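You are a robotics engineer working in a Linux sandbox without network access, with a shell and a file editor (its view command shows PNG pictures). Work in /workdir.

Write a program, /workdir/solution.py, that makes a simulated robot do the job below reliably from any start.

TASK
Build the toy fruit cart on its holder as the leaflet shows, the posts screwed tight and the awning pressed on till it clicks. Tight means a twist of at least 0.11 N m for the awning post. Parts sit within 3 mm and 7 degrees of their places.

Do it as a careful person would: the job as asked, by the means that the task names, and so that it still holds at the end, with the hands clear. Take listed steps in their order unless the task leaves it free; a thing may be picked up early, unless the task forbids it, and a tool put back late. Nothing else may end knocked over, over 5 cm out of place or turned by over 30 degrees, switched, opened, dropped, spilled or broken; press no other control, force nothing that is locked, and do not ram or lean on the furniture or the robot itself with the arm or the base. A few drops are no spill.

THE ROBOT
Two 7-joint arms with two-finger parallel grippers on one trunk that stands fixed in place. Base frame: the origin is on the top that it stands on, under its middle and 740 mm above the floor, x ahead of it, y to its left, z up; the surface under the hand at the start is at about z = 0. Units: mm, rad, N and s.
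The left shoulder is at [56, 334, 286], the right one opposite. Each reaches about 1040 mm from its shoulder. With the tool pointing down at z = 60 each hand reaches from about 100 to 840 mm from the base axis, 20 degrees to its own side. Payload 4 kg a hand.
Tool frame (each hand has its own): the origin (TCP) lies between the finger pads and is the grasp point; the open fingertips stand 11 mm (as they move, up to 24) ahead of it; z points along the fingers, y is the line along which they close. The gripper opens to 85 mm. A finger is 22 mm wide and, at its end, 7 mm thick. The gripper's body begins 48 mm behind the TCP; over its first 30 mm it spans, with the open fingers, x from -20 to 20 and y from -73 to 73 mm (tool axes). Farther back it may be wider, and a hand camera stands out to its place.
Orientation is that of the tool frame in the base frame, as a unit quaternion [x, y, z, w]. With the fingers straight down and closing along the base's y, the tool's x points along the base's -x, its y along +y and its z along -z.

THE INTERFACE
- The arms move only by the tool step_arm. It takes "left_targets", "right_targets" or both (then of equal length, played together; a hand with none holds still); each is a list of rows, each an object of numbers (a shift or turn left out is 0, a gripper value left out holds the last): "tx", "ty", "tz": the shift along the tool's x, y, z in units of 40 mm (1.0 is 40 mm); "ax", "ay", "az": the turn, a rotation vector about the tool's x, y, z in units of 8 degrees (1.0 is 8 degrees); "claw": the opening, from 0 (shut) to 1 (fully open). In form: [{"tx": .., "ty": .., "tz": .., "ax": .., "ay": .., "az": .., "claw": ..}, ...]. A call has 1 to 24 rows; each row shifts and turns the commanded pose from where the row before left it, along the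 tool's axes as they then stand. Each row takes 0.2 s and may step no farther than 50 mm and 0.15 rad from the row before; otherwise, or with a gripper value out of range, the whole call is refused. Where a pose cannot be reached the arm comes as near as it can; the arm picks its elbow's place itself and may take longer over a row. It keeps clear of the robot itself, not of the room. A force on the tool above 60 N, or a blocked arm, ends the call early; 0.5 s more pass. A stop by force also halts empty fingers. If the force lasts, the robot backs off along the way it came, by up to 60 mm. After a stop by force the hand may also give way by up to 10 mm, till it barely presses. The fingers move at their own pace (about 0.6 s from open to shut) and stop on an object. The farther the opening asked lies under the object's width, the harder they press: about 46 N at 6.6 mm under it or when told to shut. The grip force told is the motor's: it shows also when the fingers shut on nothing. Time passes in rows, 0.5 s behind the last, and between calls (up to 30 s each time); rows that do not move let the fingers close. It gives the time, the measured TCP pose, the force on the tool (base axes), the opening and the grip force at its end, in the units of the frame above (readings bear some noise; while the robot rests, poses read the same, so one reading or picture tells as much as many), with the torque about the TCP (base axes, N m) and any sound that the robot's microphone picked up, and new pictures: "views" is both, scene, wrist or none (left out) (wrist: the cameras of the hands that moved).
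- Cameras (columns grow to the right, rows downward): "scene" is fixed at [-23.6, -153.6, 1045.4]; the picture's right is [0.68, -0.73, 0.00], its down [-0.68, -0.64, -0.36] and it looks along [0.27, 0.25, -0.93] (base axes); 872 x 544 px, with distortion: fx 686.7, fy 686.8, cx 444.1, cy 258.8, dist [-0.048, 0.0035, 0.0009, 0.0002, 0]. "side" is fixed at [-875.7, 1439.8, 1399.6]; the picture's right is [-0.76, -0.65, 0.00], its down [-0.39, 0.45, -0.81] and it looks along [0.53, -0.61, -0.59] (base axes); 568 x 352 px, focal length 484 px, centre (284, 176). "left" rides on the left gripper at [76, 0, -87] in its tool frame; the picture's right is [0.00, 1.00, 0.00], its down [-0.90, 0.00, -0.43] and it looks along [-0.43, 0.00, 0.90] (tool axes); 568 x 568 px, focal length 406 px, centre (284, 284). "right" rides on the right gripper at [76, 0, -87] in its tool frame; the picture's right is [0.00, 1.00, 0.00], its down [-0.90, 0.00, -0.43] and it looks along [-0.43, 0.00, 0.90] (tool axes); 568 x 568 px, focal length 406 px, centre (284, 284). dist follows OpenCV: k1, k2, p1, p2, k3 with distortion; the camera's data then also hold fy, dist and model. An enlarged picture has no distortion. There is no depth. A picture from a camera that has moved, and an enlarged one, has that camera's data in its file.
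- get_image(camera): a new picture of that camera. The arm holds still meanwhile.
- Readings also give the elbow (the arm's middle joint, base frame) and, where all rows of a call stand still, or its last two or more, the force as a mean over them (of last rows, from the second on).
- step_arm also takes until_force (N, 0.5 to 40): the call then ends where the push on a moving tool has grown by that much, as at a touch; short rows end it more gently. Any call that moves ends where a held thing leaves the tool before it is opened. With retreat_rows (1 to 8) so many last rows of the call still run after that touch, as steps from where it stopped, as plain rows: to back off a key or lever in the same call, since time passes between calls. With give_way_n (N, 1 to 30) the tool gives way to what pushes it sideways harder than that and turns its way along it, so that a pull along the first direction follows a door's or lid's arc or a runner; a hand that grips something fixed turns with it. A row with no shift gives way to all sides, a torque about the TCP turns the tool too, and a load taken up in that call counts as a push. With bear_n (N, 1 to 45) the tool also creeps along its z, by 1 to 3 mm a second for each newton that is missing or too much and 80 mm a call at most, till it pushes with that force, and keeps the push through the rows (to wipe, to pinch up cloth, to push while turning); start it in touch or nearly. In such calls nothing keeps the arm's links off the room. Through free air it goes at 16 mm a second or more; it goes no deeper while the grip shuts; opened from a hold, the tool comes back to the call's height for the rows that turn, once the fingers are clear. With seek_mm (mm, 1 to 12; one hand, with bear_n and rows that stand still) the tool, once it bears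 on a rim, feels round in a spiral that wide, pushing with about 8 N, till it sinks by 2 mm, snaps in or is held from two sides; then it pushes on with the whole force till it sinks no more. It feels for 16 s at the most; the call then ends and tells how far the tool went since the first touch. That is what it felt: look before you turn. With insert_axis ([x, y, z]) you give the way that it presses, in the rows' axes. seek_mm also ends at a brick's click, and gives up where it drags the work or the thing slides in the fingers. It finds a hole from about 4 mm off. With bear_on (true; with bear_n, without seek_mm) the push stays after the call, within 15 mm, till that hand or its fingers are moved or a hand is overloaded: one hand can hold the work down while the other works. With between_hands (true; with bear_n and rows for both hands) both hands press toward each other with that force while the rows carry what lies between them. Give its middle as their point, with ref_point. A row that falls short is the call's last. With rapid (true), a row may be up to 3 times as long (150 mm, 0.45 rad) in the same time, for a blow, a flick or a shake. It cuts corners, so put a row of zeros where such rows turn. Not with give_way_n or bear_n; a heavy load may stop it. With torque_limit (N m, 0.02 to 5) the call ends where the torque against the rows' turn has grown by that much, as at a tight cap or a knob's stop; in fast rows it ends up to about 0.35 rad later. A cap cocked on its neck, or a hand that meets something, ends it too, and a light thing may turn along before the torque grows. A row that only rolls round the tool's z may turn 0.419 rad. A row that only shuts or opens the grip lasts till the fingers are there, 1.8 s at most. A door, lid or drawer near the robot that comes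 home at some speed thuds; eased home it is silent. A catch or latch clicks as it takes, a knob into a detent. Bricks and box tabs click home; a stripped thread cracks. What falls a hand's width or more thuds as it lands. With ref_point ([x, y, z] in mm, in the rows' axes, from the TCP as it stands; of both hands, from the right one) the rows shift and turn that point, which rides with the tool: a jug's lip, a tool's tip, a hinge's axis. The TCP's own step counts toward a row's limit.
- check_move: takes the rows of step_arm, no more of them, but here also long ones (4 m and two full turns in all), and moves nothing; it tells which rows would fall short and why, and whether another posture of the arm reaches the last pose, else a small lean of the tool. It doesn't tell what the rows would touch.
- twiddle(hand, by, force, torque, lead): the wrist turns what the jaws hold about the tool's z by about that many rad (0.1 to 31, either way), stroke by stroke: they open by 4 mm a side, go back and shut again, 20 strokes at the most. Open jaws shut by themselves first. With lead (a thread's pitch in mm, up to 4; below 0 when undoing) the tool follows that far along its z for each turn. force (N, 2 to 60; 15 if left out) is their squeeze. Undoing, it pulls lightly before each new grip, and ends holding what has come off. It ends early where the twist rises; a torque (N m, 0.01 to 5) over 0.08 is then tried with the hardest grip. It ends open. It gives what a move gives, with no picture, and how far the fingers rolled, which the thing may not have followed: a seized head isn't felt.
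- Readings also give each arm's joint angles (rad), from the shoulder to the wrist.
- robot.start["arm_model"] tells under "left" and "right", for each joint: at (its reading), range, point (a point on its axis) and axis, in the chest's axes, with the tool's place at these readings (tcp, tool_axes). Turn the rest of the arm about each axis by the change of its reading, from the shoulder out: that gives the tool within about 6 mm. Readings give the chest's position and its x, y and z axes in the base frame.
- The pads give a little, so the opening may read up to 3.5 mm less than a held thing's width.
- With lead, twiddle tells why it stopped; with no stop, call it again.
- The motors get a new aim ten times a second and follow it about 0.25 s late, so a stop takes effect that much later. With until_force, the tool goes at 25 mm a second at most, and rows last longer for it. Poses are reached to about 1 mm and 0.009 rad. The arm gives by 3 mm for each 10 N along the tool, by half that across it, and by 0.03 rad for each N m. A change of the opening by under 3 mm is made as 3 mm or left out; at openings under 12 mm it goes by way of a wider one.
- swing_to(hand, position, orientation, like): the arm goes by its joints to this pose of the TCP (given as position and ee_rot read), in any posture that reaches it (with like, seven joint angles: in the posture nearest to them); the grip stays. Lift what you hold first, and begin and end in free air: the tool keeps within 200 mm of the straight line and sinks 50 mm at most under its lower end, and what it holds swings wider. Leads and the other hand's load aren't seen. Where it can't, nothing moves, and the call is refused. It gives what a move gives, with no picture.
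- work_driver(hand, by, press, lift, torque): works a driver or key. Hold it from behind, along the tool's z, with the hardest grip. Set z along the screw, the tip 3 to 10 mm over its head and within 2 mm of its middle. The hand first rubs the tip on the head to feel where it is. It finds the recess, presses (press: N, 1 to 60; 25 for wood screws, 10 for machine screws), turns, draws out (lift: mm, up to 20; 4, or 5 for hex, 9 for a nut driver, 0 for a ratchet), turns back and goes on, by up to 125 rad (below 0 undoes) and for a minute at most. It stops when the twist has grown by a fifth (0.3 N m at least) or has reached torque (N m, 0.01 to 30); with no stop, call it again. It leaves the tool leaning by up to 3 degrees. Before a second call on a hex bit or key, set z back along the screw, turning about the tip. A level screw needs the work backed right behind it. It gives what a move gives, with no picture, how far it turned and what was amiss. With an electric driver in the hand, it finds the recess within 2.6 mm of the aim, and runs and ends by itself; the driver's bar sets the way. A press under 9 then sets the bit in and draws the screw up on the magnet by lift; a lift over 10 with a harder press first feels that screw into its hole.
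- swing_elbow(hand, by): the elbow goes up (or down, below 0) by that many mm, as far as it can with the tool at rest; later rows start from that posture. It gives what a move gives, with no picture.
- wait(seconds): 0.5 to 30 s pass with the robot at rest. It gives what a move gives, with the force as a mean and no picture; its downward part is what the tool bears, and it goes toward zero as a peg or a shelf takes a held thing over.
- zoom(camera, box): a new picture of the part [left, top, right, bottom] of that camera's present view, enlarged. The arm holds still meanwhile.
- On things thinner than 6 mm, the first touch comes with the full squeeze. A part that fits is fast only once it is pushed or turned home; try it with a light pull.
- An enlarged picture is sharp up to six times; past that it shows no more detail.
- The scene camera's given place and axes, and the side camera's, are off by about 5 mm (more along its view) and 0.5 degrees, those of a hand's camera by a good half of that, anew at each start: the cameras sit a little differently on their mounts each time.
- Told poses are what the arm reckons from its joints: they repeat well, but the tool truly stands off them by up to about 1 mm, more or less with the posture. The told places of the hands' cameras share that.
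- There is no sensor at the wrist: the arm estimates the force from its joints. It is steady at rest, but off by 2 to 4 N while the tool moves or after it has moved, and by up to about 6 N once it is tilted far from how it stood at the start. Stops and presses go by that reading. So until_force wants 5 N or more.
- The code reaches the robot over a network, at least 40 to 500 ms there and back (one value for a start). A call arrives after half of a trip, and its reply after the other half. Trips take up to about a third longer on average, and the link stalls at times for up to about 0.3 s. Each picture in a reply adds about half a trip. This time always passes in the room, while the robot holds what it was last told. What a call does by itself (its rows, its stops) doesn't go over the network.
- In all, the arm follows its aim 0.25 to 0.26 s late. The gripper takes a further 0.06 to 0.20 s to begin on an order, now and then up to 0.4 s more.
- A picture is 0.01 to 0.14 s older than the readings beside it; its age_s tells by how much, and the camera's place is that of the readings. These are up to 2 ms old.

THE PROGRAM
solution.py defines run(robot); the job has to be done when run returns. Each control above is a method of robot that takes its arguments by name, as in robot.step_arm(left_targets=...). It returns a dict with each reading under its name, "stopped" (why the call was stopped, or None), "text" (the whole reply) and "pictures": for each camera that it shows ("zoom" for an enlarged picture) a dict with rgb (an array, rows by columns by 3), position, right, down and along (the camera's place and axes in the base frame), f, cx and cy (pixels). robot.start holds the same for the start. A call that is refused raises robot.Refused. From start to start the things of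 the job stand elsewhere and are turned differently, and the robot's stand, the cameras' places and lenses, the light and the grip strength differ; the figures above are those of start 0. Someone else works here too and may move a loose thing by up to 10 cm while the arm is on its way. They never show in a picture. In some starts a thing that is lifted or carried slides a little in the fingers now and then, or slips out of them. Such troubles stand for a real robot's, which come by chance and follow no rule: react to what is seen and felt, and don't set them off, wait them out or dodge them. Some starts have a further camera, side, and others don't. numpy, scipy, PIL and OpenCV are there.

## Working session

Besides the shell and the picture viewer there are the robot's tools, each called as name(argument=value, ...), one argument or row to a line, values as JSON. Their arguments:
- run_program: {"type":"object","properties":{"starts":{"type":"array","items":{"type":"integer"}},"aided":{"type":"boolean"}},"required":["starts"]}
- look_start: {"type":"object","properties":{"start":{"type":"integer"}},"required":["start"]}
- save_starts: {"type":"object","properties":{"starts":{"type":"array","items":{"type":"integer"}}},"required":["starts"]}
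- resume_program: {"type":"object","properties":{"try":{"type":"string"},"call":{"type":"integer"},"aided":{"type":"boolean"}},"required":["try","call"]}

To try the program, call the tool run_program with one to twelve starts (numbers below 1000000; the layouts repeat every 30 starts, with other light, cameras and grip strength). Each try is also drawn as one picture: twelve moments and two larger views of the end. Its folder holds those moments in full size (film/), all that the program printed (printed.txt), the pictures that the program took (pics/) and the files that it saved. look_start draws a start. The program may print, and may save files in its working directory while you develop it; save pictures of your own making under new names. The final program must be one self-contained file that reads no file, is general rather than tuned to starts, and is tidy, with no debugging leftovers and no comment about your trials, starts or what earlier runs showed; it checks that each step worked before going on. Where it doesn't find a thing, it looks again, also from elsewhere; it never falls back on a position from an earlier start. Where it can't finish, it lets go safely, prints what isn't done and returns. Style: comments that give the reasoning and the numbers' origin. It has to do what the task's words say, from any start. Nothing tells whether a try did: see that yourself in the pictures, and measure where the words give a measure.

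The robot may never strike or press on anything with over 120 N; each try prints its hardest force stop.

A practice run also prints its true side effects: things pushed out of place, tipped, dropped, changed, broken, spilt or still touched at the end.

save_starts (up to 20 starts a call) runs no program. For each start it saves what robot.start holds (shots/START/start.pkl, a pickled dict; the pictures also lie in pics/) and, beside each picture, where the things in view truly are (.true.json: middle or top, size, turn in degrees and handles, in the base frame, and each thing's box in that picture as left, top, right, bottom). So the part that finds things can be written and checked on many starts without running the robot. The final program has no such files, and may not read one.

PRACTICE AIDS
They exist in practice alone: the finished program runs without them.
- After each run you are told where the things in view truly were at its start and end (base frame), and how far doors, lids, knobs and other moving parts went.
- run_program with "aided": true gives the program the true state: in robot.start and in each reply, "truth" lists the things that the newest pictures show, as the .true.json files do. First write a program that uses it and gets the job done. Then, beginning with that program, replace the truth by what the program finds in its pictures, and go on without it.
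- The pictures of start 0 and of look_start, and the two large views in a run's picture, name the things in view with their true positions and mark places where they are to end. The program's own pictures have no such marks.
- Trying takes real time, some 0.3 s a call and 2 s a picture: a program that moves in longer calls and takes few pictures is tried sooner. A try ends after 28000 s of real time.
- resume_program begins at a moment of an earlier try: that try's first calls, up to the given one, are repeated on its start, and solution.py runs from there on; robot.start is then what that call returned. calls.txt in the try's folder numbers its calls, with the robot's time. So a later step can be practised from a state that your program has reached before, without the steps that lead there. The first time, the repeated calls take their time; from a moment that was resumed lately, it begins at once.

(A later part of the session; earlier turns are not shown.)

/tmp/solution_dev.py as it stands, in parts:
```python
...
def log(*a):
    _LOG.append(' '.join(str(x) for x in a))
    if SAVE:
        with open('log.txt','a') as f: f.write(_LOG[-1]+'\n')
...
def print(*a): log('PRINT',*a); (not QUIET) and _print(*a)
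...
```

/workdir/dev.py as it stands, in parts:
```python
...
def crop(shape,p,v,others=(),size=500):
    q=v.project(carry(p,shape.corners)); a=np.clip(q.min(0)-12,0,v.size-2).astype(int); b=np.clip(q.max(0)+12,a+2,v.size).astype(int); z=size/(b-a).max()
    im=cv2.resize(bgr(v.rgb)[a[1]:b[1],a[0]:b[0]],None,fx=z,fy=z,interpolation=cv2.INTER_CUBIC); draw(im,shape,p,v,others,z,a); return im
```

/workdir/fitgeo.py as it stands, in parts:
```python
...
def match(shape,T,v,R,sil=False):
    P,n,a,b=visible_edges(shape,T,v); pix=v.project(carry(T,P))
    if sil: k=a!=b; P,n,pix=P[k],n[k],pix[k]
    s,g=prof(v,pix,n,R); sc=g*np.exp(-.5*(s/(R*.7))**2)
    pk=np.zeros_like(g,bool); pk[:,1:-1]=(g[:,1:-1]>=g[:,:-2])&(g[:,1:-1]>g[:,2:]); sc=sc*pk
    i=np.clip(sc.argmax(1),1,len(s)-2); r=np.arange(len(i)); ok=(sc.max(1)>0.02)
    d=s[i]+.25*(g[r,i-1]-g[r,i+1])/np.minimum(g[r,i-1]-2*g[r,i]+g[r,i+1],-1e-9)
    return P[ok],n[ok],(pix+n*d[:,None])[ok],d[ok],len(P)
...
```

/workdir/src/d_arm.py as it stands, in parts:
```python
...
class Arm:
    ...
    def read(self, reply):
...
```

run_program(
  starts=[336,337,338,339,340,341,342,343,344,345,346,347],
)

```text
start 336: the program ran to its end; ended at 1003 s after 300 calls; force stops 0; side effects: none; picture: runs/057_start336/film.png
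truly, at the start (base frame, mm): cart chassis middle [306.0, 215.0, 21.0], turned -89.0 degrees; wheel set middle [436.0, 379.0, 25.0], turned 63.0 degrees; wheel set middle [76.0, 169.0, 25.0], turned -92.0 degrees; pull handle middle [95.0, -3.0, 8.0], turned 104.0 degrees; cart deck middle [437.0, -134.0, 5.0], turned -92.0 degrees; purple fruit punnet middle [178.0, -172.0, 15.0], turned 36.0 degrees; orange fruit punnet middle [216.0, -323.0, 15.0], turned 170.0 degrees; green fruit punnet middle [514.0, -245.0, 15.0], turned -97.0 degrees; fruit sign middle [450.0, 34.0, 25.0], turned -77.0 degrees; awning post middle [366.0, -264.0, 55.0], turned -65.0 degrees; awning post middle [357.0, -401.0, 55.0], turned -115.0 degrees; striped awning middle [589.0, -362.0, 18.0], turned -160.0 degrees; leaflet middle [612.0, 72.0, 133.0], turned -90.0 degrees; sign rest middle [450.0, 34.0, 7.0], turned -77.0 degrees; wheel rest middle [437.0, 237.0, 15.0], turned -66.0 degrees
truly, at the end (base frame, mm): cart chassis middle [345.0, -70.0, 37.0], turned -90.0 degrees; wheel set middle [343.0, -20.0, 30.0], turned -89.0 degrees; wheel set middle [344.0, -120.0, 30.0], turned 90.0 degrees; pull handle middle [346.0, 43.0, 28.0], turned -93.0 degrees; cart deck middle [344.0, -70.0, 42.0], turned -90.0 degrees; purple fruit punnet middle [344.0, -26.0, 57.0], turned -91.0 degrees; orange fruit punnet middle [344.0, -70.0, 57.0], turned 90.0 degrees; green fruit punnet middle [344.0, -115.0, 57.0], turned -90.0 degrees; fruit sign middle [345.0, -70.0, 170.0], turned -90.0 degrees; awning post middle [345.0, -150.0, 97.0], turned 32.0 degrees; awning post middle [345.0, 10.0, 97.0], turned -21.0 degrees; striped awning middle [345.0, -70.0, 145.0], turned 90.0 degrees
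The cart is built.

start 337: the program ran to its end; ended at 1125 s after 323 calls; force stops 0; side effects: none; picture: runs/057_start337/film.png
truly, at the start (base frame, mm): cart chassis middle [292.0, 271.0, 21.0], turned -89.0 degrees; wheel set middle [422.0, 505.0, 25.0], turned 4.0 degrees; wheel set middle [412.0, 282.0, 26.0], turned -81.0 degrees; pull handle middle [167.0, 255.0, 8.0], turned 109.0 degrees; cart deck middle [430.0, -15.0, 5.0], turned -95.0 degrees; purple fruit punnet middle [215.0, -308.0, 15.0], turned 56.0 degrees; orange fruit punnet middle [203.0, 22.0, 15.0], turned -158.0 degrees; green fruit punnet middle [171.0, -146.0, 15.0], turned 8.0 degrees; fruit sign middle [444.0, 172.0, 25.0], turned -77.0 degrees; awning post middle [361.0, -169.0, 55.0], turned -110.0 degrees; awning post middle [294.0, -330.0, 55.0], turned -56.0 degrees; striped awning middle [586.0, -272.0, 18.0], turned 47.0 degrees; wheel rest middle [407.0, 317.0, 15.0], turned -81.0 degrees; taped carton middle [650.0, 520.0, 55.0], turned -88.0 degrees; leaflet middle [614.0, 155.0, 133.0], turned -89.0 degrees; sign rest middle [444.0, 172.0, 7.0], turned -77.0 degrees
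truly, at the end (base frame, mm): cart chassis middle [345.0, 31.0, 37.0], turned -90.0 degrees; wheel set middle [344.0, 80.0, 30.0], turned -89.0 degrees; wheel set middle [345.0, -20.0, 30.0], turned -90.0 degrees; pull handle middle [344.0, 144.0, 28.0], turned -89.0 degrees; cart deck middle [345.0, 30.0, 42.0], turned 90.0 degrees; purple fruit punnet middle [345.0, 74.0, 57.0], turned -90.0 degrees; orange fruit punnet middle [346.0, 31.0, 57.0], turned -90.0 degrees; green fruit punnet middle [345.0, -13.0, 57.0], turned 90.0 degrees; fruit sign middle [345.0, 31.0, 170.0], turned -90.0 degrees; awning post middle [345.0, 111.0, 97.0], turned 165.0 degrees; awning post middle [345.0, -49.0, 97.0], turned -92.0 degrees; striped awning middle [345.0, 31.0, 145.0], turned -90.0 degrees
Trouble: the purple slipped out of the fingers
Trouble: the orange slipped out of the fingers
The cart is built.

start 338: the program ran to its end; ended at 1020 s after 286 calls; force stops 0; side effects: none; picture: runs/057_start338/film.png
truly, at the start (base frame, mm): cart chassis middle [264.0, 219.0, 21.0], turned 89.0 degrees; wheel set middle [243.0, 468.0, 25.0], turned -9.0 degrees; wheel set middle [74.0, 185.0, 25.0], turned 2.0 degrees; pull handle middle [123.0, -57.0, 8.0], turned 52.0 degrees; cart deck middle [404.0, -1.0, 5.0], turned -95.0 degrees; purple fruit punnet middle [363.0, -197.0, 15.0], turned 69.0 degrees; orange fruit punnet middle [114.0, 40.0, 15.0], turned 74.0 degrees; green fruit punnet middle [72.0, -153.0, 15.0], turned -68.0 degrees; fruit sign middle [368.0, 159.0, 25.0], turned -67.0 degrees; awning post middle [433.0, -248.0, 55.0], turned -106.0 degrees; awning post middle [309.0, -431.0, 55.0], turned -93.0 degrees;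 striped awning middle [532.0, -271.0, 18.0], turned -103.0 degrees; leaflet middle [566.0, 114.0, 133.0], turned -88.0 degrees; sign rest middle [368.0, 159.0, 7.0], turned -67.0 degrees; wheel rest middle [375.0, 280.0, 15.0], turned -90.0 degrees; taped carton middle [600.0, 470.0, 55.0], turned -88.0 degrees
truly, at the end (base frame, mm): cart chassis middle [295.0, -20.0, 37.0], turned -90.0 degrees; wheel set middle [295.0, -70.0, 30.0], turned 90.0 degrees; wheel set middle [295.0, 30.0, 30.0], turned -91.0 degrees; pull handle middle [296.0, 93.0, 28.0], turned -92.0 degrees; cart deck middle [295.0, -20.0, 42.0], turned -90.0 degrees; purple fruit punnet middle [295.0, 24.0, 57.0], turned -90.0 degrees; orange fruit punnet middle [294.0, -20.0, 57.0], turned 90.0 degrees; green fruit punnet middle [295.0, -64.0, 57.0], turned 90.0 degrees; fruit sign middle [295.0, -19.0, 170.0], turned -90.0 degrees; awning post middle [295.0, -100.0, 97.0], turned -21.0 degrees; awning post middle [295.0, 60.0, 97.0], turned 151.0 degrees; striped awning middle [295.0, -20.0, 145.0], turned 90.0 degrees
The cart is built.

start 339: the program ran to its end; ended at 1009 s after 304 calls; force stops 0; side effects: none; picture: runs/057_start339/film.png
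truly, at the start (base frame, mm): cart chassis middle [327.0, 304.0, 21.0], turned 98.0 degrees; wheel set middle [198.0, 121.0, 25.0], turned 33.0 degrees; wheel set middle [64.0, 124.0, 25.0], turned 104.0 degrees; pull handle middle [219.0, 297.0, 8.0], turned 171.0 degrees; cart deck middle [455.0, 19.0, 5.0], turned -94.0 degrees; purple fruit punnet middle [183.0, -334.0, 15.0], turned -116.0 degrees; orange fruit punnet middle [237.0, -32.0, 15.0], turned -33.0 degrees; green fruit punnet middle [131.0, -80.0, 15.0], turned 56.0 degrees; fruit sign middle [450.0, 169.0, 25.0], turned -76.0 degrees; awning post middle [378.0, -251.0, 55.0], turned -106.0 degrees; awning post middle [341.0, -302.0, 55.0], turned -51.0 degrees; striped awning middle [592.0, -212.0, 18.0], turned 111.0 degrees; wheel rest middle [425.0, 330.0, 15.0], turned -90.0 degrees; taped carton middle [650.0, 520.0, 55.0], turned -88.0 degrees; leaflet middle [619.0, 170.0, 133.0], turned -90.0 degrees; sign rest middle [450.0, 169.0, 7.0], turned -76.0 degrees
truly, at the end (base frame, mm): cart chassis middle [345.0, 30.0, 37.0], turned -90.0 degrees; wheel set middle [347.0, 80.0, 30.0], turned -90.0 degrees; wheel set middle [345.0, -20.0, 30.0], turned 90.0 degrees; pull handle middle [346.0, 143.0, 28.0], turned -91.0 degrees; cart deck middle [345.0, 30.0, 42.0], turned 90.0 degrees; purple fruit punnet middle [344.0, 74.0, 57.0], turned 90.0 degrees; orange fruit punnet middle [345.0, 30.0, 57.0], turned -90.0 degrees; green fruit punnet middle [346.0, -15.0, 57.0], turned 90.0 degrees; fruit sign middle [345.0, 30.0, 170.0], turned -90.0 degrees; awning post middle [345.0, -50.0, 97.0], turned 149.0 degrees; awning post middle [346.0, 110.0, 97.0], turned -136.0 degrees; striped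 awning middle [345.0, 30.0, 145.0], turned -90.0 degrees
The cart is built.

start 340: the program ran to its end; ended at 1019 s after 292 calls; force stops 0; side effects: none; picture: runs/057_start340/film.png
truly, at the start (base frame, mm): cart chassis middle [243.0, 457.0, 21.0], turned 138.0 degrees; wheel set middle [398.0, 560.0, 25.0], turned 51.0 degrees; wheel set middle [262.0, 242.0, 25.0], turned 134.0 degrees; pull handle middle [208.0, -30.0, 8.0], turned 77.0 degrees; cart deck middle [396.0, 43.0, 5.0], turned -79.0 degrees; purple fruit punnet middle [174.0, 107.0, 15.0], turned -22.0 degrees; orange fruit punnet middle [201.0, -245.0, 15.0], turned -81.0 degrees; green fruit punnet middle [495.0, -84.0, 15.0], turned 17.0 degrees; fruit sign middle [406.0, 247.0, 25.0], turned -57.0 degrees; awning post middle [284.0, -193.0, 55.0], turned -76.0 degrees; awning post middle [469.0, -216.0, 55.0], turned -120.0 degrees; striped awning middle [518.0, -354.0, 18.0], turned -122.0 degrees; leaflet middle [565.0, 208.0, 133.0], turned -91.0 degrees; sign rest middle [406.0, 247.0, 7.0], turned -57.0 degrees; wheel rest middle [375.0, 380.0, 15.0], turned -90.0 degrees; taped carton middle [600.0, 570.0, 55.0], turned -88.0 degrees
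truly, at the end (base frame, mm): cart chassis middle [295.0, 80.0, 37.0], turned -90.0 degrees; wheel set middle [295.0, 130.0, 30.0], turned -90.0 degrees; wheel set middle [295.0, 30.0, 30.0], turned -90.0 degrees; pull handle middle [293.0, 193.0, 28.0], turned -89.0 degrees; cart deck middle [295.0, 81.0, 42.0], turned 90.0 degrees; purple fruit punnet middle [294.0, 125.0, 57.0], turned 90.0 degrees; orange fruit punnet middle [295.0, 80.0, 57.0], turned -90.0 degrees; green fruit punnet middle [295.0, 36.0, 57.0], turned 91.0 degrees; fruit sign middle [295.0, 80.0, 170.0], turned -90.0 degrees; awning post middle [295.0, 0.0, 97.0], turned -2.0 degrees; awning post middle [294.0, 160.0, 97.0], turned -54.0 degrees; striped awning middle [295.0, 80.0, 145.0], turned 90.0 degrees
The cart is built.

start 341: the program ran to its end; ended at 880 s after 260 calls; force stops 0; side effects: none; picture: runs/057_start341/film.png
truly, at the start (base frame, mm): cart chassis middle [325.0, 308.0, 21.0], turned -99.0 degrees; wheel set middle [181.0, 360.0, 25.0], turned -127.0 degrees; wheel set middle [455.0, 301.0, 26.0], turned -76.0 degrees; pull handle middle [187.0, 13.0, 8.0], turned -28.0 degrees; cart deck middle [465.0, 10.0, 5.0], turned -92.0 degrees; purple fruit punnet middle [570.0, -137.0, 15.0], turned -116.0 degrees; orange fruit punnet middle [399.0, -216.0, 15.0], turned 155.0 degrees; green fruit punnet middle [290.0, -129.0, 15.0], turned -58.0 degrees; fruit sign middle [458.0, 217.0, 25.0], turned -86.0 degrees; awning post middle [304.0, -229.0, 55.0], turned -83.0 degrees; awning post middle [416.0, -280.0, 55.0], turned -57.0 degrees; striped awning middle [560.0, -339.0, 18.0], turned -24.0 degrees; leaflet middle [617.0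, 155.0, 133.0], turned -90.0 degrees; sign rest middle [458.0, 217.0, 7.0], turned -86.0 degrees; wheel rest middle [446.0, 336.0, 15.0], turned -76.0 degrees
truly, at the end (base frame, mm): cart chassis middle [345.0, 30.0, 37.0], turned -90.0 degrees; wheel set middle [345.0, -20.0, 30.0], turned 91.0 degrees; wheel set middle [343.0, 80.0, 30.0], turned 91.0 degrees; pull handle middle [342.0, 143.0, 28.0], turned -87.0 degrees; cart deck middle [344.0, 31.0, 42.0], turned -90.0 degrees; purple fruit punnet middle [344.0, 74.0, 57.0], turned 90.0 degrees; orange fruit punnet middle [345.0, 31.0, 57.0], turned 90.0 degrees; green fruit punnet middle [345.0, -13.0, 57.0], turned -90.0 degrees; fruit sign middle [345.0, 30.0, 170.0], turned -90.0 degrees; awning post middle [344.0, 110.0, 97.0], turned -171.0 degrees; awning post middle [345.0, -50.0, 97.0], turned -161.0 degrees; striped awning middle [345.0, 30.0, 145.0], turned 90.0 degrees
The cart is built.

start 342: the program ran to its end; ended at 1013 s after 299 calls; force stops 0; side effects: none; picture: runs/057_start342/film.png
truly, at the start (base frame, mm): cart chassis middle [210.0, 18.0, 21.0], turned -83.0 degrees; wheel set middle [499.0, 487.0, 25.0], turned 87.0 degrees; wheel set middle [277.0, 362.0, 25.0], turned -136.0 degrees; pull handle middle [239.0, 211.0, 8.0], turned 83.0 degrees; cart deck middle [423.0, 3.0, 5.0], turned -87.0 degrees; purple fruit punnet middle [170.0, -134.0, 15.0], turned -40.0 degrees; orange fruit punnet middle [319.0, -231.0, 15.0], turned 58.0 degrees; green fruit punnet middle [407.0, -235.0, 15.0], turned 176.0 degrees; fruit sign middle [375.0, 215.0, 25.0], turned -100.0 degrees; awning post middle [449.0, -296.0, 55.0], turned -120.0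 degrees; awning post middle [456.0, -237.0, 55.0], turned -86.0 degrees; striped awning middle [609.0, -260.0, 18.0], turned 112.0 degrees; leaflet middle [619.0, 170.0, 133.0], turned -90.0 degrees; sign rest middle [375.0, 215.0, 7.0], turned -100.0 degrees; wheel rest middle [425.0, 330.0, 15.0], turned -90.0 degrees
truly, at the end (base frame, mm): cart chassis middle [345.0, 30.0, 37.0], turned -89.0 degrees; wheel set middle [342.0, 80.0, 30.0], turned -89.0 degrees; wheel set middle [345.0, -20.0, 30.0], turned -89.0 degrees; pull handle middle [342.0, 143.0, 28.0], turned -89.0 degrees; cart deck middle [345.0, 31.0, 42.0], turned 91.0 degrees; purple fruit punnet middle [345.0, 74.0, 57.0], turned 91.0 degrees; orange fruit punnet middle [345.0, 30.0, 57.0], turned 91.0 degrees; green fruit punnet middle [346.0, -13.0, 57.0], turned -88.0 degrees; fruit sign middle [345.0, 30.0, 170.0], turned -90.0 degrees; awning post middle [346.0, -50.0, 97.0], turned -26.0 degrees; awning post middle [344.0, 110.0, 97.0], turned -171.0 degrees; striped awning middle [345.0, 30.0, 145.0], turned -89.0 degrees
The cart is built.

start 343: the program ran to its end; ended at 1162 s after 338 calls; force stops 0; side effects: none; picture: runs/057_start343/film.png
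truly, at the start (base frame, mm): cart chassis middle [182.0, 312.0, 21.0], turned -96.0 degrees; wheel set middle [-22.0, 208.0, 25.0], turned -160.0 degrees; wheel set middle [242.0, 66.0, 25.0], turned -70.0 degrees; pull handle middle [154.0, -59.0, 8.0], turned 5.0 degrees; cart deck middle [332.0, 17.0, 5.0], turned -92.0 degrees; purple fruit punnet middle [194.0, -139.0, 15.0], turned 80.0 degrees; orange fruit punnet middle [163.0, -366.0, 15.0], turned 122.0 degrees; green fruit punnet middle [242.0, -307.0, 15.0], turned -138.0 degrees; fruit sign middle [364.0, 197.0, 25.0], turned -84.0 degrees; awning post middle [278.0, -196.0, 55.0], turned -53.0 degrees; awning post middle [340.0, -374.0, 55.0], turned -73.0 degrees; striped awning middle [448.0, -239.0, 18.0], turned -172.0 degrees; leaflet middle [515.0, 153.0, 133.0], turned -92.0 degrees; sign rest middle [364.0, 197.0, 7.0], turned -84.0 degrees
truly, at the end (base frame, mm): cart chassis middle [245.0, 30.0, 37.0], turned -90.0 degrees; wheel set middle [244.0, 80.0, 30.0], turned 90.0 degrees; wheel set middle [245.0, -20.0, 30.0], turned -90.0 degrees; pull handle middle [244.0, 143.0, 28.0], turned -89.0 degrees; cart deck middle [244.0, 31.0, 42.0], turned -90.0 degrees; purple fruit punnet middle [244.0, 75.0, 57.0], turned -90.0 degrees; orange fruit punnet middle [245.0, 30.0, 57.0], turned -90.0 degrees; green fruit punnet middle [245.0, -14.0, 57.0], turned 91.0 degrees; fruit sign middle [245.0, 30.0, 170.0], turned -90.0 degrees; awning post middle [245.0, -50.0, 97.0], turned 15.0 degrees; awning post middle [245.0, 110.0, 97.0], turned 175.0 degrees; striped awning middle [245.0, 30.0, 145.0], turned -90.0 degrees
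Trouble: the chassis slipped out of the fingers
Trouble: the chassis slipped out of the fingers
Trouble: the awning slipped out of the fingers
The cart is built.

start 344: the program ran to its end; ended at 974 s after 294 calls; force stops 0; side effects: none; picture: runs/057_start344/film.png
truly, at the start (base frame, mm): cart chassis middle [311.0, 297.0, 21.0], turned -95.0 degrees; wheel set middle [332.0, 98.0, 27.0], turned -91.0 degrees; wheel set middle [426.0, 334.0, 26.0], turned -95.0 degrees; pull handle middle [184.0, 278.0, 8.0], turned -15.0 degrees; cart deck middle [445.0, 12.0, 5.0], turned -98.0 degrees; purple fruit punnet middle [282.0, -26.0, 15.0], turned -139.0 degrees; orange fruit punnet middle [524.0, -302.0, 15.0], turned -112.0 degrees; green fruit punnet middle [244.0, -266.0, 15.0], turned 180.0 degrees; fruit sign middle [424.0, 205.0, 25.0], turned -69.0 degrees; awning post middle [414.0, -299.0, 55.0], turned -100.0 degrees; awning post middle [339.0, -211.0, 55.0], turned -108.0 degrees; striped awning middle [537.0, -198.0, 18.0], turned 174.0 degrees; leaflet middle [619.0, 170.0, 133.0], turned -90.0 degrees; sign rest middle [424.0, 205.0, 7.0], turned -69.0 degrees; wheel rest middle [429.0, 370.0, 15.0], turned -95.0 degrees; taped carton middle [650.0, 520.0, 55.0], turned -88.0 degrees
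truly, at the end (base frame, mm): cart chassis middle [345.0, 31.0, 37.0], turned -90.0 degrees; wheel set middle [345.0, 81.0, 30.0], turned 90.0 degrees; wheel set middle [346.0, -19.0, 30.0], turned -90.0 degrees; pull handle middle [345.0, 144.0, 28.0], turned -90.0 degrees; cart deck middle [345.0, 31.0, 42.0], turned 90.0 degrees; purple fruit punnet middle [345.0, 75.0, 57.0], turned 90.0 degrees; orange fruit punnet middle [344.0, 32.0, 57.0], turned 90.0 degrees; green fruit punnet middle [346.0, -13.0, 57.0], turned -89.0 degrees; fruit sign middle [345.0, 31.0, 170.0], turned 90.0 degrees; awning post middle [345.0, -49.0, 97.0], turned -6.0 degrees; awning post middle [345.0, 111.0, 97.0], turned 157.0 degrees; striped awning middle [345.0, 31.0, 145.0], turned 90.0 degrees
The cart is built.

start 345: the program ran to its end; ended at 992 s after 279 calls; force stops 0; side effects: none; picture: runs/057_start345/film.png
truly, at the start (base frame, mm): cart chassis middle [225.0, 331.0, 21.0], turned -153.0 degrees; wheel set middle [441.0, 412.0, 25.0], turned 59.0 degrees; wheel set middle [309.0, 191.0, 25.0], turned -75.0 degrees; pull handle middle [167.0, 20.0, 8.0], turned 79.0 degrees; cart deck middle [424.0, -91.0, 5.0], turned -88.0 degrees; purple fruit punnet middle [325.0, -284.0, 15.0], turned 107.0 degrees; orange fruit punnet middle [124.0, -105.0, 15.0], turned 38.0 degrees; green fruit punnet middle [250.0, -24.0, 15.0], turned -57.0 degrees; fruit sign middle [447.0, 202.0, 25.0], turned -93.0 degrees; awning post middle [415.0, -282.0, 55.0], turned -113.0 degrees; awning post middle [407.0, -342.0, 55.0], turned -68.0 degrees; striped awning middle [577.0, -294.0, 18.0], turned 150.0 degrees; leaflet middle [613.0, 171.0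, 133.0], turned -90.0 degrees; sign rest middle [447.0, 202.0, 7.0], turned -93.0 degrees; wheel rest middle [415.0, 335.0, 15.0], turned -90.0 degrees
truly, at the end (base frame, mm): cart chassis middle [345.0, 30.0, 37.0], turned -90.0 degrees; wheel set middle [346.0, 80.0, 30.0], turned -89.0 degrees; wheel set middle [345.0, -20.0, 30.0], turned 68.0 degrees; pull handle middle [344.0, 143.0, 28.0], turned -89.0 degrees; cart deck middle [346.0, 30.0, 42.0], turned -90.0 degrees; purple fruit punnet middle [345.0, 73.0, 57.0], turned -90.0 degrees; orange fruit punnet middle [346.0, 30.0, 57.0], turned -90.0 degrees; green fruit punnet middle [346.0, -14.0, 57.0], turned -90.0 degrees; fruit sign middle [345.0, 30.0, 170.0], turned 90.0 degrees; awning post middle [345.0, -50.0, 97.0], turned -12.0 degrees; awning post middle [345.0, 110.0, 97.0], turned 147.0 degrees; striped awning middle [345.0, 30.0, 145.0], turned -90.0 degrees
The cart is built.

start 346: the program ran to its end; ended at 3670 s after 921 calls; force stops 0; side effects: none; picture: runs/057_start346/film.png
truly, at the start (base frame, mm): cart chassis middle [213.0, 239.0, 21.0], turned 157.0 degrees; wheel set middle [237.0, 95.0, 25.0], turned 167.0 degrees; wheel set middle [454.0, 213.0, 26.0], turned -106.0 degrees; pull handle middle [192.0, 108.0, 8.0], turned 57.0 degrees; cart deck middle [453.0, -59.0, 5.0], turned -92.0 degrees; purple fruit punnet middle [166.0, 6.0, 15.0], turned 42.0 degrees; orange fruit punnet middle [262.0, -163.0, 15.0], turned 118.0 degrees; green fruit punnet middle [282.0, -392.0, 15.0], turned 17.0 degrees; fruit sign middle [468.0, 88.0, 25.0], turned -85.0 degrees; awning post middle [395.0, -342.0, 55.0], turned -78.0 degrees; awning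 post middle [334.0, -478.0, 55.0], turned -115.0 degrees; striped awning middle [614.0, -302.0, 18.0], turned -45.0 degrees; leaflet middle [619.0, 70.0, 133.0], turned -90.0 degrees; sign rest middle [468.0, 88.0, 7.0], turned -85.0 degrees; wheel rest middle [464.0, 248.0, 15.0], turned -106.0 degrees; taped carton middle [650.0, 420.0, 55.0], turned -88.0 degrees
truly, at the end (base frame, mm): cart chassis middle [345.0, -70.0, 37.0], turned -89.0 degrees; wheel set middle [343.0, -20.0, 30.0], turned -88.0 degrees; wheel set middle [346.0, -120.0, 30.0], turned -90.0 degrees; pull handle middle [343.0, 44.0, 28.0], turned -89.0 degrees; cart deck middle [344.0, -70.0, 42.0], turned 91.0 degrees; purple fruit punnet middle [344.0, -26.0, 57.0], turned 91.0 degrees; orange fruit punnet middle [344.0, -71.0, 57.0], turned -89.0 degrees; green fruit punnet middle [346.0, -115.0, 57.0], turned 91.0 degrees; fruit sign middle [345.0, -70.0, 170.0], turned -90.0 degrees; awning post middle [346.0, -150.0, 97.0], turned 19.0 degrees; awning post middle [344.0, 10.0, 97.0], turned 151.0 degrees; striped awning middle [345.0, -70.0, 145.0], turned 91.0 degrees
Trouble: the sign cannot be found
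Trouble: the arm fell short of its goal
Trouble: the sign cannot be found
Trouble: the sign cannot be found
Trouble: the sign cannot be found
Trouble: the sign cannot be found
Trouble: the sign cannot be found
Trouble: the sign cannot be found
Trouble: the sign cannot be found
Trouble: the sign cannot be found
Trouble: the sign cannot be found
Trouble: the sign cannot be found
Stopped, as too much went wrong. Not fitted: sign

start 347: the program ran to its end; ended at 957 s after 287 calls; force stops 0; side effects: none; picture: runs/057_start347/film.png
truly, at the start (base frame, mm): cart chassis middle [145.0, 140.0, 21.0], turned 94.0 degrees; wheel set middle [217.0, 409.0, 25.0], turned 140.0 degrees; wheel set middle [261.0, 273.0, 25.0], turned 160.0 degrees; pull handle middle [250.0, 66.0, 8.0], turned 20.0 degrees; cart deck middle [438.0, 34.0, 5.0], turned -84.0 degrees; purple fruit punnet middle [203.0, -99.0, 15.0], turned 47.0 degrees; orange fruit punnet middle [310.0, -230.0, 15.0], turned -101.0 degrees; green fruit punnet middle [222.0, -232.0, 15.0], turned -127.0 degrees; fruit sign middle [428.0, 209.0, 25.0], turned -87.0 degrees; awning post middle [306.0, -283.0, 55.0], turned -88.0 degrees; awning post middle [557.0, -346.0, 55.0], turned -123.0 degrees; striped awning middle [522.0, -189.0, 18.0], turned 111.0 degrees; leaflet middle [617.0, 163.0, 133.0], turned -90.0 degrees; sign rest middle [428.0, 209.0, 7.0], turned -87.0 degrees; wheel rest middle [425.0, 330.0, 15.0], turned -90.0 degrees
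truly, at the end (base frame, mm): cart chassis middle [345.0, 30.0, 37.0], turned -89.0 degrees; wheel set middle [347.0, -20.0, 30.0], turned -88.0 degrees; wheel set middle [345.0, 80.0, 30.0], turned -89.0 degrees; pull handle middle [342.0, 143.0, 28.0], turned -88.0 degrees; cart deck middle [345.0, 30.0, 42.0], turned 91.0 degrees; purple fruit punnet middle [344.0, 74.0, 57.0], turned 91.0 degrees; orange fruit punnet middle [345.0, 29.0, 57.0], turned 91.0 degrees; green fruit punnet middle [346.0, -14.0, 57.0], turned -89.0 degrees; fruit sign middle [345.0, 30.0, 170.0], turned 91.0 degrees; awning post middle [347.0, -50.0, 97.0], turned 150.0 degrees; awning post middle [343.0, 110.0, 97.0], turned -33.0 degrees; striped awning middle [345.0, 30.0, 145.0], turned -89.0 degrees
The cart is built.
```

```bash
cd /workdir && cmp solution.py final_v2.py && python3 -c "
from PIL import Image
W=Image.new('RGB',(1280,1600))
for i,r in enumerate(['053_start314','057_start342']):
    im=Image.open(f'runs/{r}/film.png'); print(im.size)
    W.paste(im.crop((0,600,640,1000)).resize((1280,800),Image.LANCZOS),(0,800*i))
W.save('/tmp/a.png')"; ls runs/057_start345/pics/*.png | xargs -n1 basename | tr '\n' ' '
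```

```text
(1280, 1000)
(1280, 1000)
000_left.png 000_right.png 000_scene.png 000_side.png 004_left.png 005_left.png 007_left.png 008_left.png 010_left.png 017_right.png 018_right.png 020_right.png 021_right.png 023_right.png 027_scene.png 030_right.png 031_right.png 033_right.png 034_right.png 036_right.png 043_left.png 044_left.png 046_left.png 047_left.png 049_left.png 052_left.png 053_left.png 054_left.png 056_left.png 057_left.png 059_left.png 065_left.png 067_left.png 071_left.png 074_left.png 077_left.png 084_left.png 086_left.png 089_left.png 093_left.png 095_left.png 101_left.png 103_left.png 107_left.png 110_left.png 111_left.png 118_left.png 121_left.png 124_left.png 130_left.png 133_left.png 135_left.png 138_left.png 139_left.png 144_left.png 147_left.png 150_left.png 153_left.png 159_right.png 166_right.png 168_right.png 172_right.png 188_right.png 189_right.png 196_right.png 198_right.png 201_right.png 217_right.png 218_right.png 219_right.png 226_right.png 228_right.png 231_right.png 234_right.png 239_left.png 240_left.png 247_left.png 249_left.png 252_left.png 255_left.png 256_left.png 261_left.png 264_left.png 272_left.png 275_left.png 276_left.png 278_left.png 285_right.png 291_right.png 293_right.png 296_right.png 303_right.png 304_right.png 311_right.png 313_right.png 316_right.png 319_right.png 320_right.png 322_right.png 
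```

View /tmp/a.png

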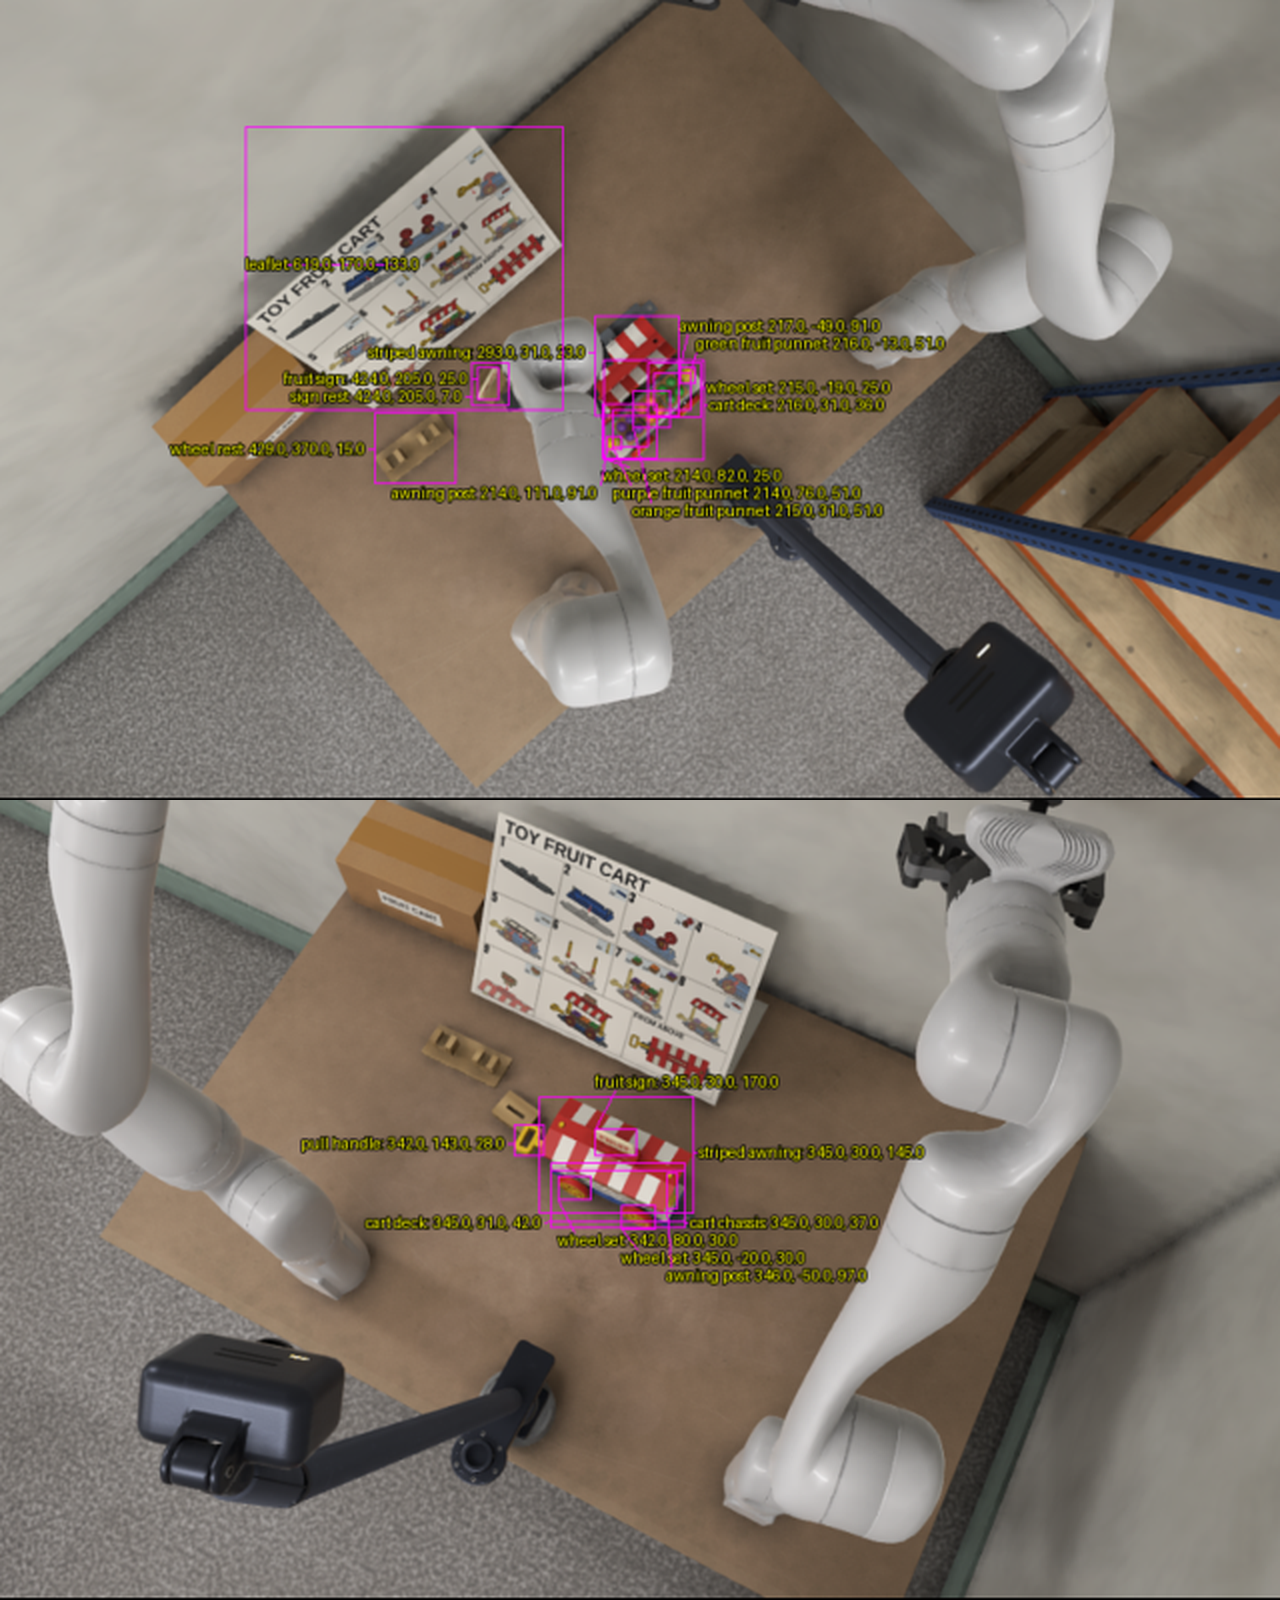

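```bash
cd /workdir && python3 - <<'EOF'
import glob,re
import numpy as np
for f in sorted(glob.glob('runs/048_*/log.txt')+glob.glob('runs/053*/log.txt')):
    L=open(f).read().split('\n'); step=-1; out={}; extra=[]
    for l in L:
        m=re.match(r'== fit (\d+)',l)
        if m: step=int(m.group(1))
        m=re.match(r'\s+see_cart guide \[(\S+) (\S+) (\S+) y(\S+) .*d\[(.*?)\] share ([\d.]+)',l)
        if m and float(m.group(6))>0.3: out[step]=[float(x) for x in m.group(5).split()]
        m=re.match(r'\s+sits_right (handle|wheels) .*d\[(.*?)\] share ([\d.]+)',l)
        if m:
            d=[float(x) for x in m.group(2).split()]
            extra.append(f"{m.group(1)[0]}{d[5]:+.1f}" if m.group(1)=='handle' else f"w{d[0]:+.1f}")
    print(f[14:17],' '.join(f"{k}:{v[5]:+.1f}" for k,v in out.items()),'|',' '.join(extra[:6]))
EOF
python3 -c "
from PIL import Image
ims=[Image.open(f'runs/057_start345/pics/{n}.png') for n in ('138_left','139_left','218_right','219_right')]
W=Image.new('RGB',(1136,1136))
for i,im in enumerate(ims): W.paste(im,((i%2)*568,(i//2)*568))
W.save('/tmp/a.png')"; ls runs/057_start346/pics/*.png | xargs -n1 basename | sed -n 90,135p | tr '\n' ' '
```

```text
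300 0:+0.1 1:+0.1 2:-0.4 3:-0.6 4:-0.5 5:-0.7 6:-0.1 7:+0.2 8:+0.1 9:+0.3 10:+0.1 11:+0.1 | w+0.2 w-0.9 h-0.2 w+0.3 w-0.8 h+0.0
301 0:+0.3 1:+0.3 2:+0.1 3:-0.8 4:-0.7 5:-0.6 6:-0.1 7:+0.5 8:+0.4 9:+0.7 10:+0.8 11:+0.6 | w-0.2 w-0.2 h-0.6 w-0.5 w-0.1 h+0.1
302 0:-0.4 1:-0.3 2:+0.4 3:+0.5 4:+0.2 5:+0.1 6:-0.2 7:-0.3 8:+0.0 9:+0.1 10:+0.0 11:-0.0 | w-0.6 w-0.6 h-1.2 w-0.1 w-1.5 h-0.3
303 0:+0.6 1:+0.0 2:+0.1 3:+0.1 4:+0.1 5:+0.3 6:+0.0 7:+0.1 8:-0.3 9:-0.1 10:+0.6 11:+0.4 | w+0.1 w+0.1 h+0.1 w+0.3 w+0.1 h+0.0
304 0:+0.2 1:+0.3 2:-0.1 3:-0.4 4:-0.4 5:-0.5 6:-0.3 7:-0.0 8:-0.3 9:-0.2 10:-0.1 11:-0.1 | w+0.2 w+0.2 h-0.3 w+0.1 w+0.2 h-0.1
305 0:+0.2 1:+0.1 2:-0.2 3:+0.2 4:+0.2 5:+0.3 6:+0.1 7:+0.5 8:+0.4 9:+0.4 10:+0.6 11:+0.2 | w-0.1 w+0.3 w-0.1 h+0.2 w-0.3 w+0.2
306 0:-0.2 1:+0.2 2:-0.1 3:+0.1 4:+0.0 5:-0.1 | w-0.1 w+0.5 h-0.5 w+0.1 w+0.8 h-0.1
307 0:+0.4 1:+0.2 2:+0.1 3:+0.5 4:+0.5 5:+0.2 6:-0.4 7:-0.7 8:-0.7 9:-0.4 10:+0.3 11:+0.4 | w-0.1 w+0.8 h-0.0 w-0.3 w+0.6 h-0.0
308 0:+0.4 1:+0.3 2:+0.1 3:-0.1 4:-0.1 5:+0.1 6:+0.1 7:-0.0 8:+0.0 9:+0.2 10:+0.5 11:+0.2 | w+0.2 w+0.9 h+0.0 w+0.2 w+0.8 h+0.1
309 0:+0.1 1:+0.1 2:+0.3 3:+0.2 4:+0.2 5:-0.2 6:-0.4 7:+0.7 8:+0.7 9:+0.7 10:+1.0 11:+0.9 | w+0.0 w-0.2 h-0.1 w-0.1 w-0.1 h+0.1
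310 0:-0.1 1:-0.2 2:-0.1 3:+0.2 4:+0.1 5:-0.1 6:-0.9 7:-0.6 8:-0.5 9:-0.5 10:-0.1 11:-0.3 | w-0.0 w+1.0 h+0.2 h+0.1 w+1.2 w-0.2
311 0:-0.0 1:-0.0 2:-0.7 3:-0.8 4:-0.8 5:-0.7 6:-0.8 7:-0.9 8:-1.0 9:-0.6 10:-0.7 11:+0.2 | w-0.7 w+0.0 h-0.1 w-0.2 w+0.3 h+0.1
312 0:+0.1 1:+0.3 2:+0.2 3:-0.3 4:-0.4 5:-0.5 6:+0.1 7:-0.2 8:+0.1 9:+0.2 10:+0.3 11:+0.5 | w-0.2 w+0.6 h-0.6 h-0.1 w+0.4 w-0.3
313 0:+0.4 1:+0.3 2:+0.3 3:+0.5 4:+0.5 5:+0.5 6:+1.4 7:+0.2 8:+0.2 9:+0.2 10:+0.1 11:+0.5 | w+0.7 w+0.1 h+0.1 w+0.8 w+0.0 h+0.0
314 0:+0.1 1:-0.1 2:+0.2 3:-0.4 4:-0.4 5:-0.3 6:-0.1 7:+0.5 8:+0.6 9:+0.4 10:+0.7 | w-0.8 w+1.0 h+0.0 w-0.0 w+2.0 h-0.1
315 0:-0.2 1:-0.7 2:+0.8 3:+0.3 4:+0.2 5:-0.1 6:-0.5 7:+0.1 8:+0.2 9:+0.0 10:-0.1 11:-0.5 | w-0.6 w+0.3 h-0.6 w+0.9 w+0.5 h+0.0
316 0:-0.3 1:-0.3 2:-0.1 3:+0.1 4:+0.2 5:+0.3 6:+0.2 7:+0.2 8:+0.5 9:+0.1 10:+0.1 11:-0.1 | w-0.2 w+0.0 h+0.1 w-0.3 w-0.0 h+0.1
317 0:+0.0 1:-0.1 2:+0.6 3:+0.2 4:+0.2 5:-0.0 6:-0.1 7:+0.0 8:+0.1 9:+0.1 10:-0.1 11:+0.1 | w+0.4 w+0.8 h-0.2 w+0.9 w+0.8 h-0.1
318 0:+0.2 1:+0.1 2:+0.8 3:+0.7 4:+0.8 5:+0.8 6:-0.0 7:+0.6 8:+0.6 9:+0.7 10:+0.8 11:+1.1 | w-1.0 w+0.3 h-0.1 w+0.4 w+0.1 h+0.1
319 0:-0.1 1:-0.1 2:+0.0 3:-0.3 4:-0.2 5:-0.4 6:-0.7 7:-0.6 8:-0.6 9:-0.5 10:-0.2 11:-0.5 | w+0.1 w+0.0 h-0.1 h+0.0 w+0.3 w-0.3
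320 0:+0.2 1:+0.3 2:+0.0 3:-0.3 4:-0.4 5:-0.5 6:+0.1 7:-0.3 8:-0.3 9:-0.2 10:-0.0 11:-0.1 | w-0.0 w+0.3 h-0.1 w+0.6 w-0.2 h-0.0
321 0:-0.3 1:+0.1 2:-0.3 3:-1.2 4:-1.1 5:-1.0 6:-0.5 7:-0.5 8:-0.4 9:-0.5 10:-0.6 11:-0.5 | w+0.3 w+1.0 h-1.5 w+0.6 w+0.9 h-0.5
322 0:+0.4 1:+0.2 2:-0.1 3:+0.1 4:-0.1 5:-0.2 6:-0.3 7:+0.3 8:+0.0 9:+0.3 10:+0.3 11:+0.3 | w-0.1 w-0.2 h-0.3 w-0.3 w-0.6 h+0.0
323 0:+0.3 1:+0.2 2:-0.0 3:-0.2 4:-0.2 5:-0.1 6:+0.2 7:+0.3 8:+0.1 9:+0.1 10:+0.1 11:+0.4 | w+0.5 w-0.0 h-0.1 w+0.6 w+0.0 h+0.1
323_right.png 329_right.png 331_right.png 334_right.png 337_right.png 338_right.png 340_right.png 342_right.png 343_right.png 344_right.png 347_right.png 349_right.png 351_right.png 352_right.png 353_right.png 356_right.png 358_right.png 361_right.png 363_right.png 366_right.png 368_right.png 369_right.png 371_right.png 376_left.png 378_left.png 380_left.png 381_left.png 382_left.png 384_left.png 386_left.png 387_left.png 389_left.png 392_left.png 394_left.png 396_left.png 398_left.png 400_left.png 401_left.png 402_left.png 404_left.png 407_left.png 409_left.png 410_left.png 411_left.png 413_left.png 415_left.png 
```

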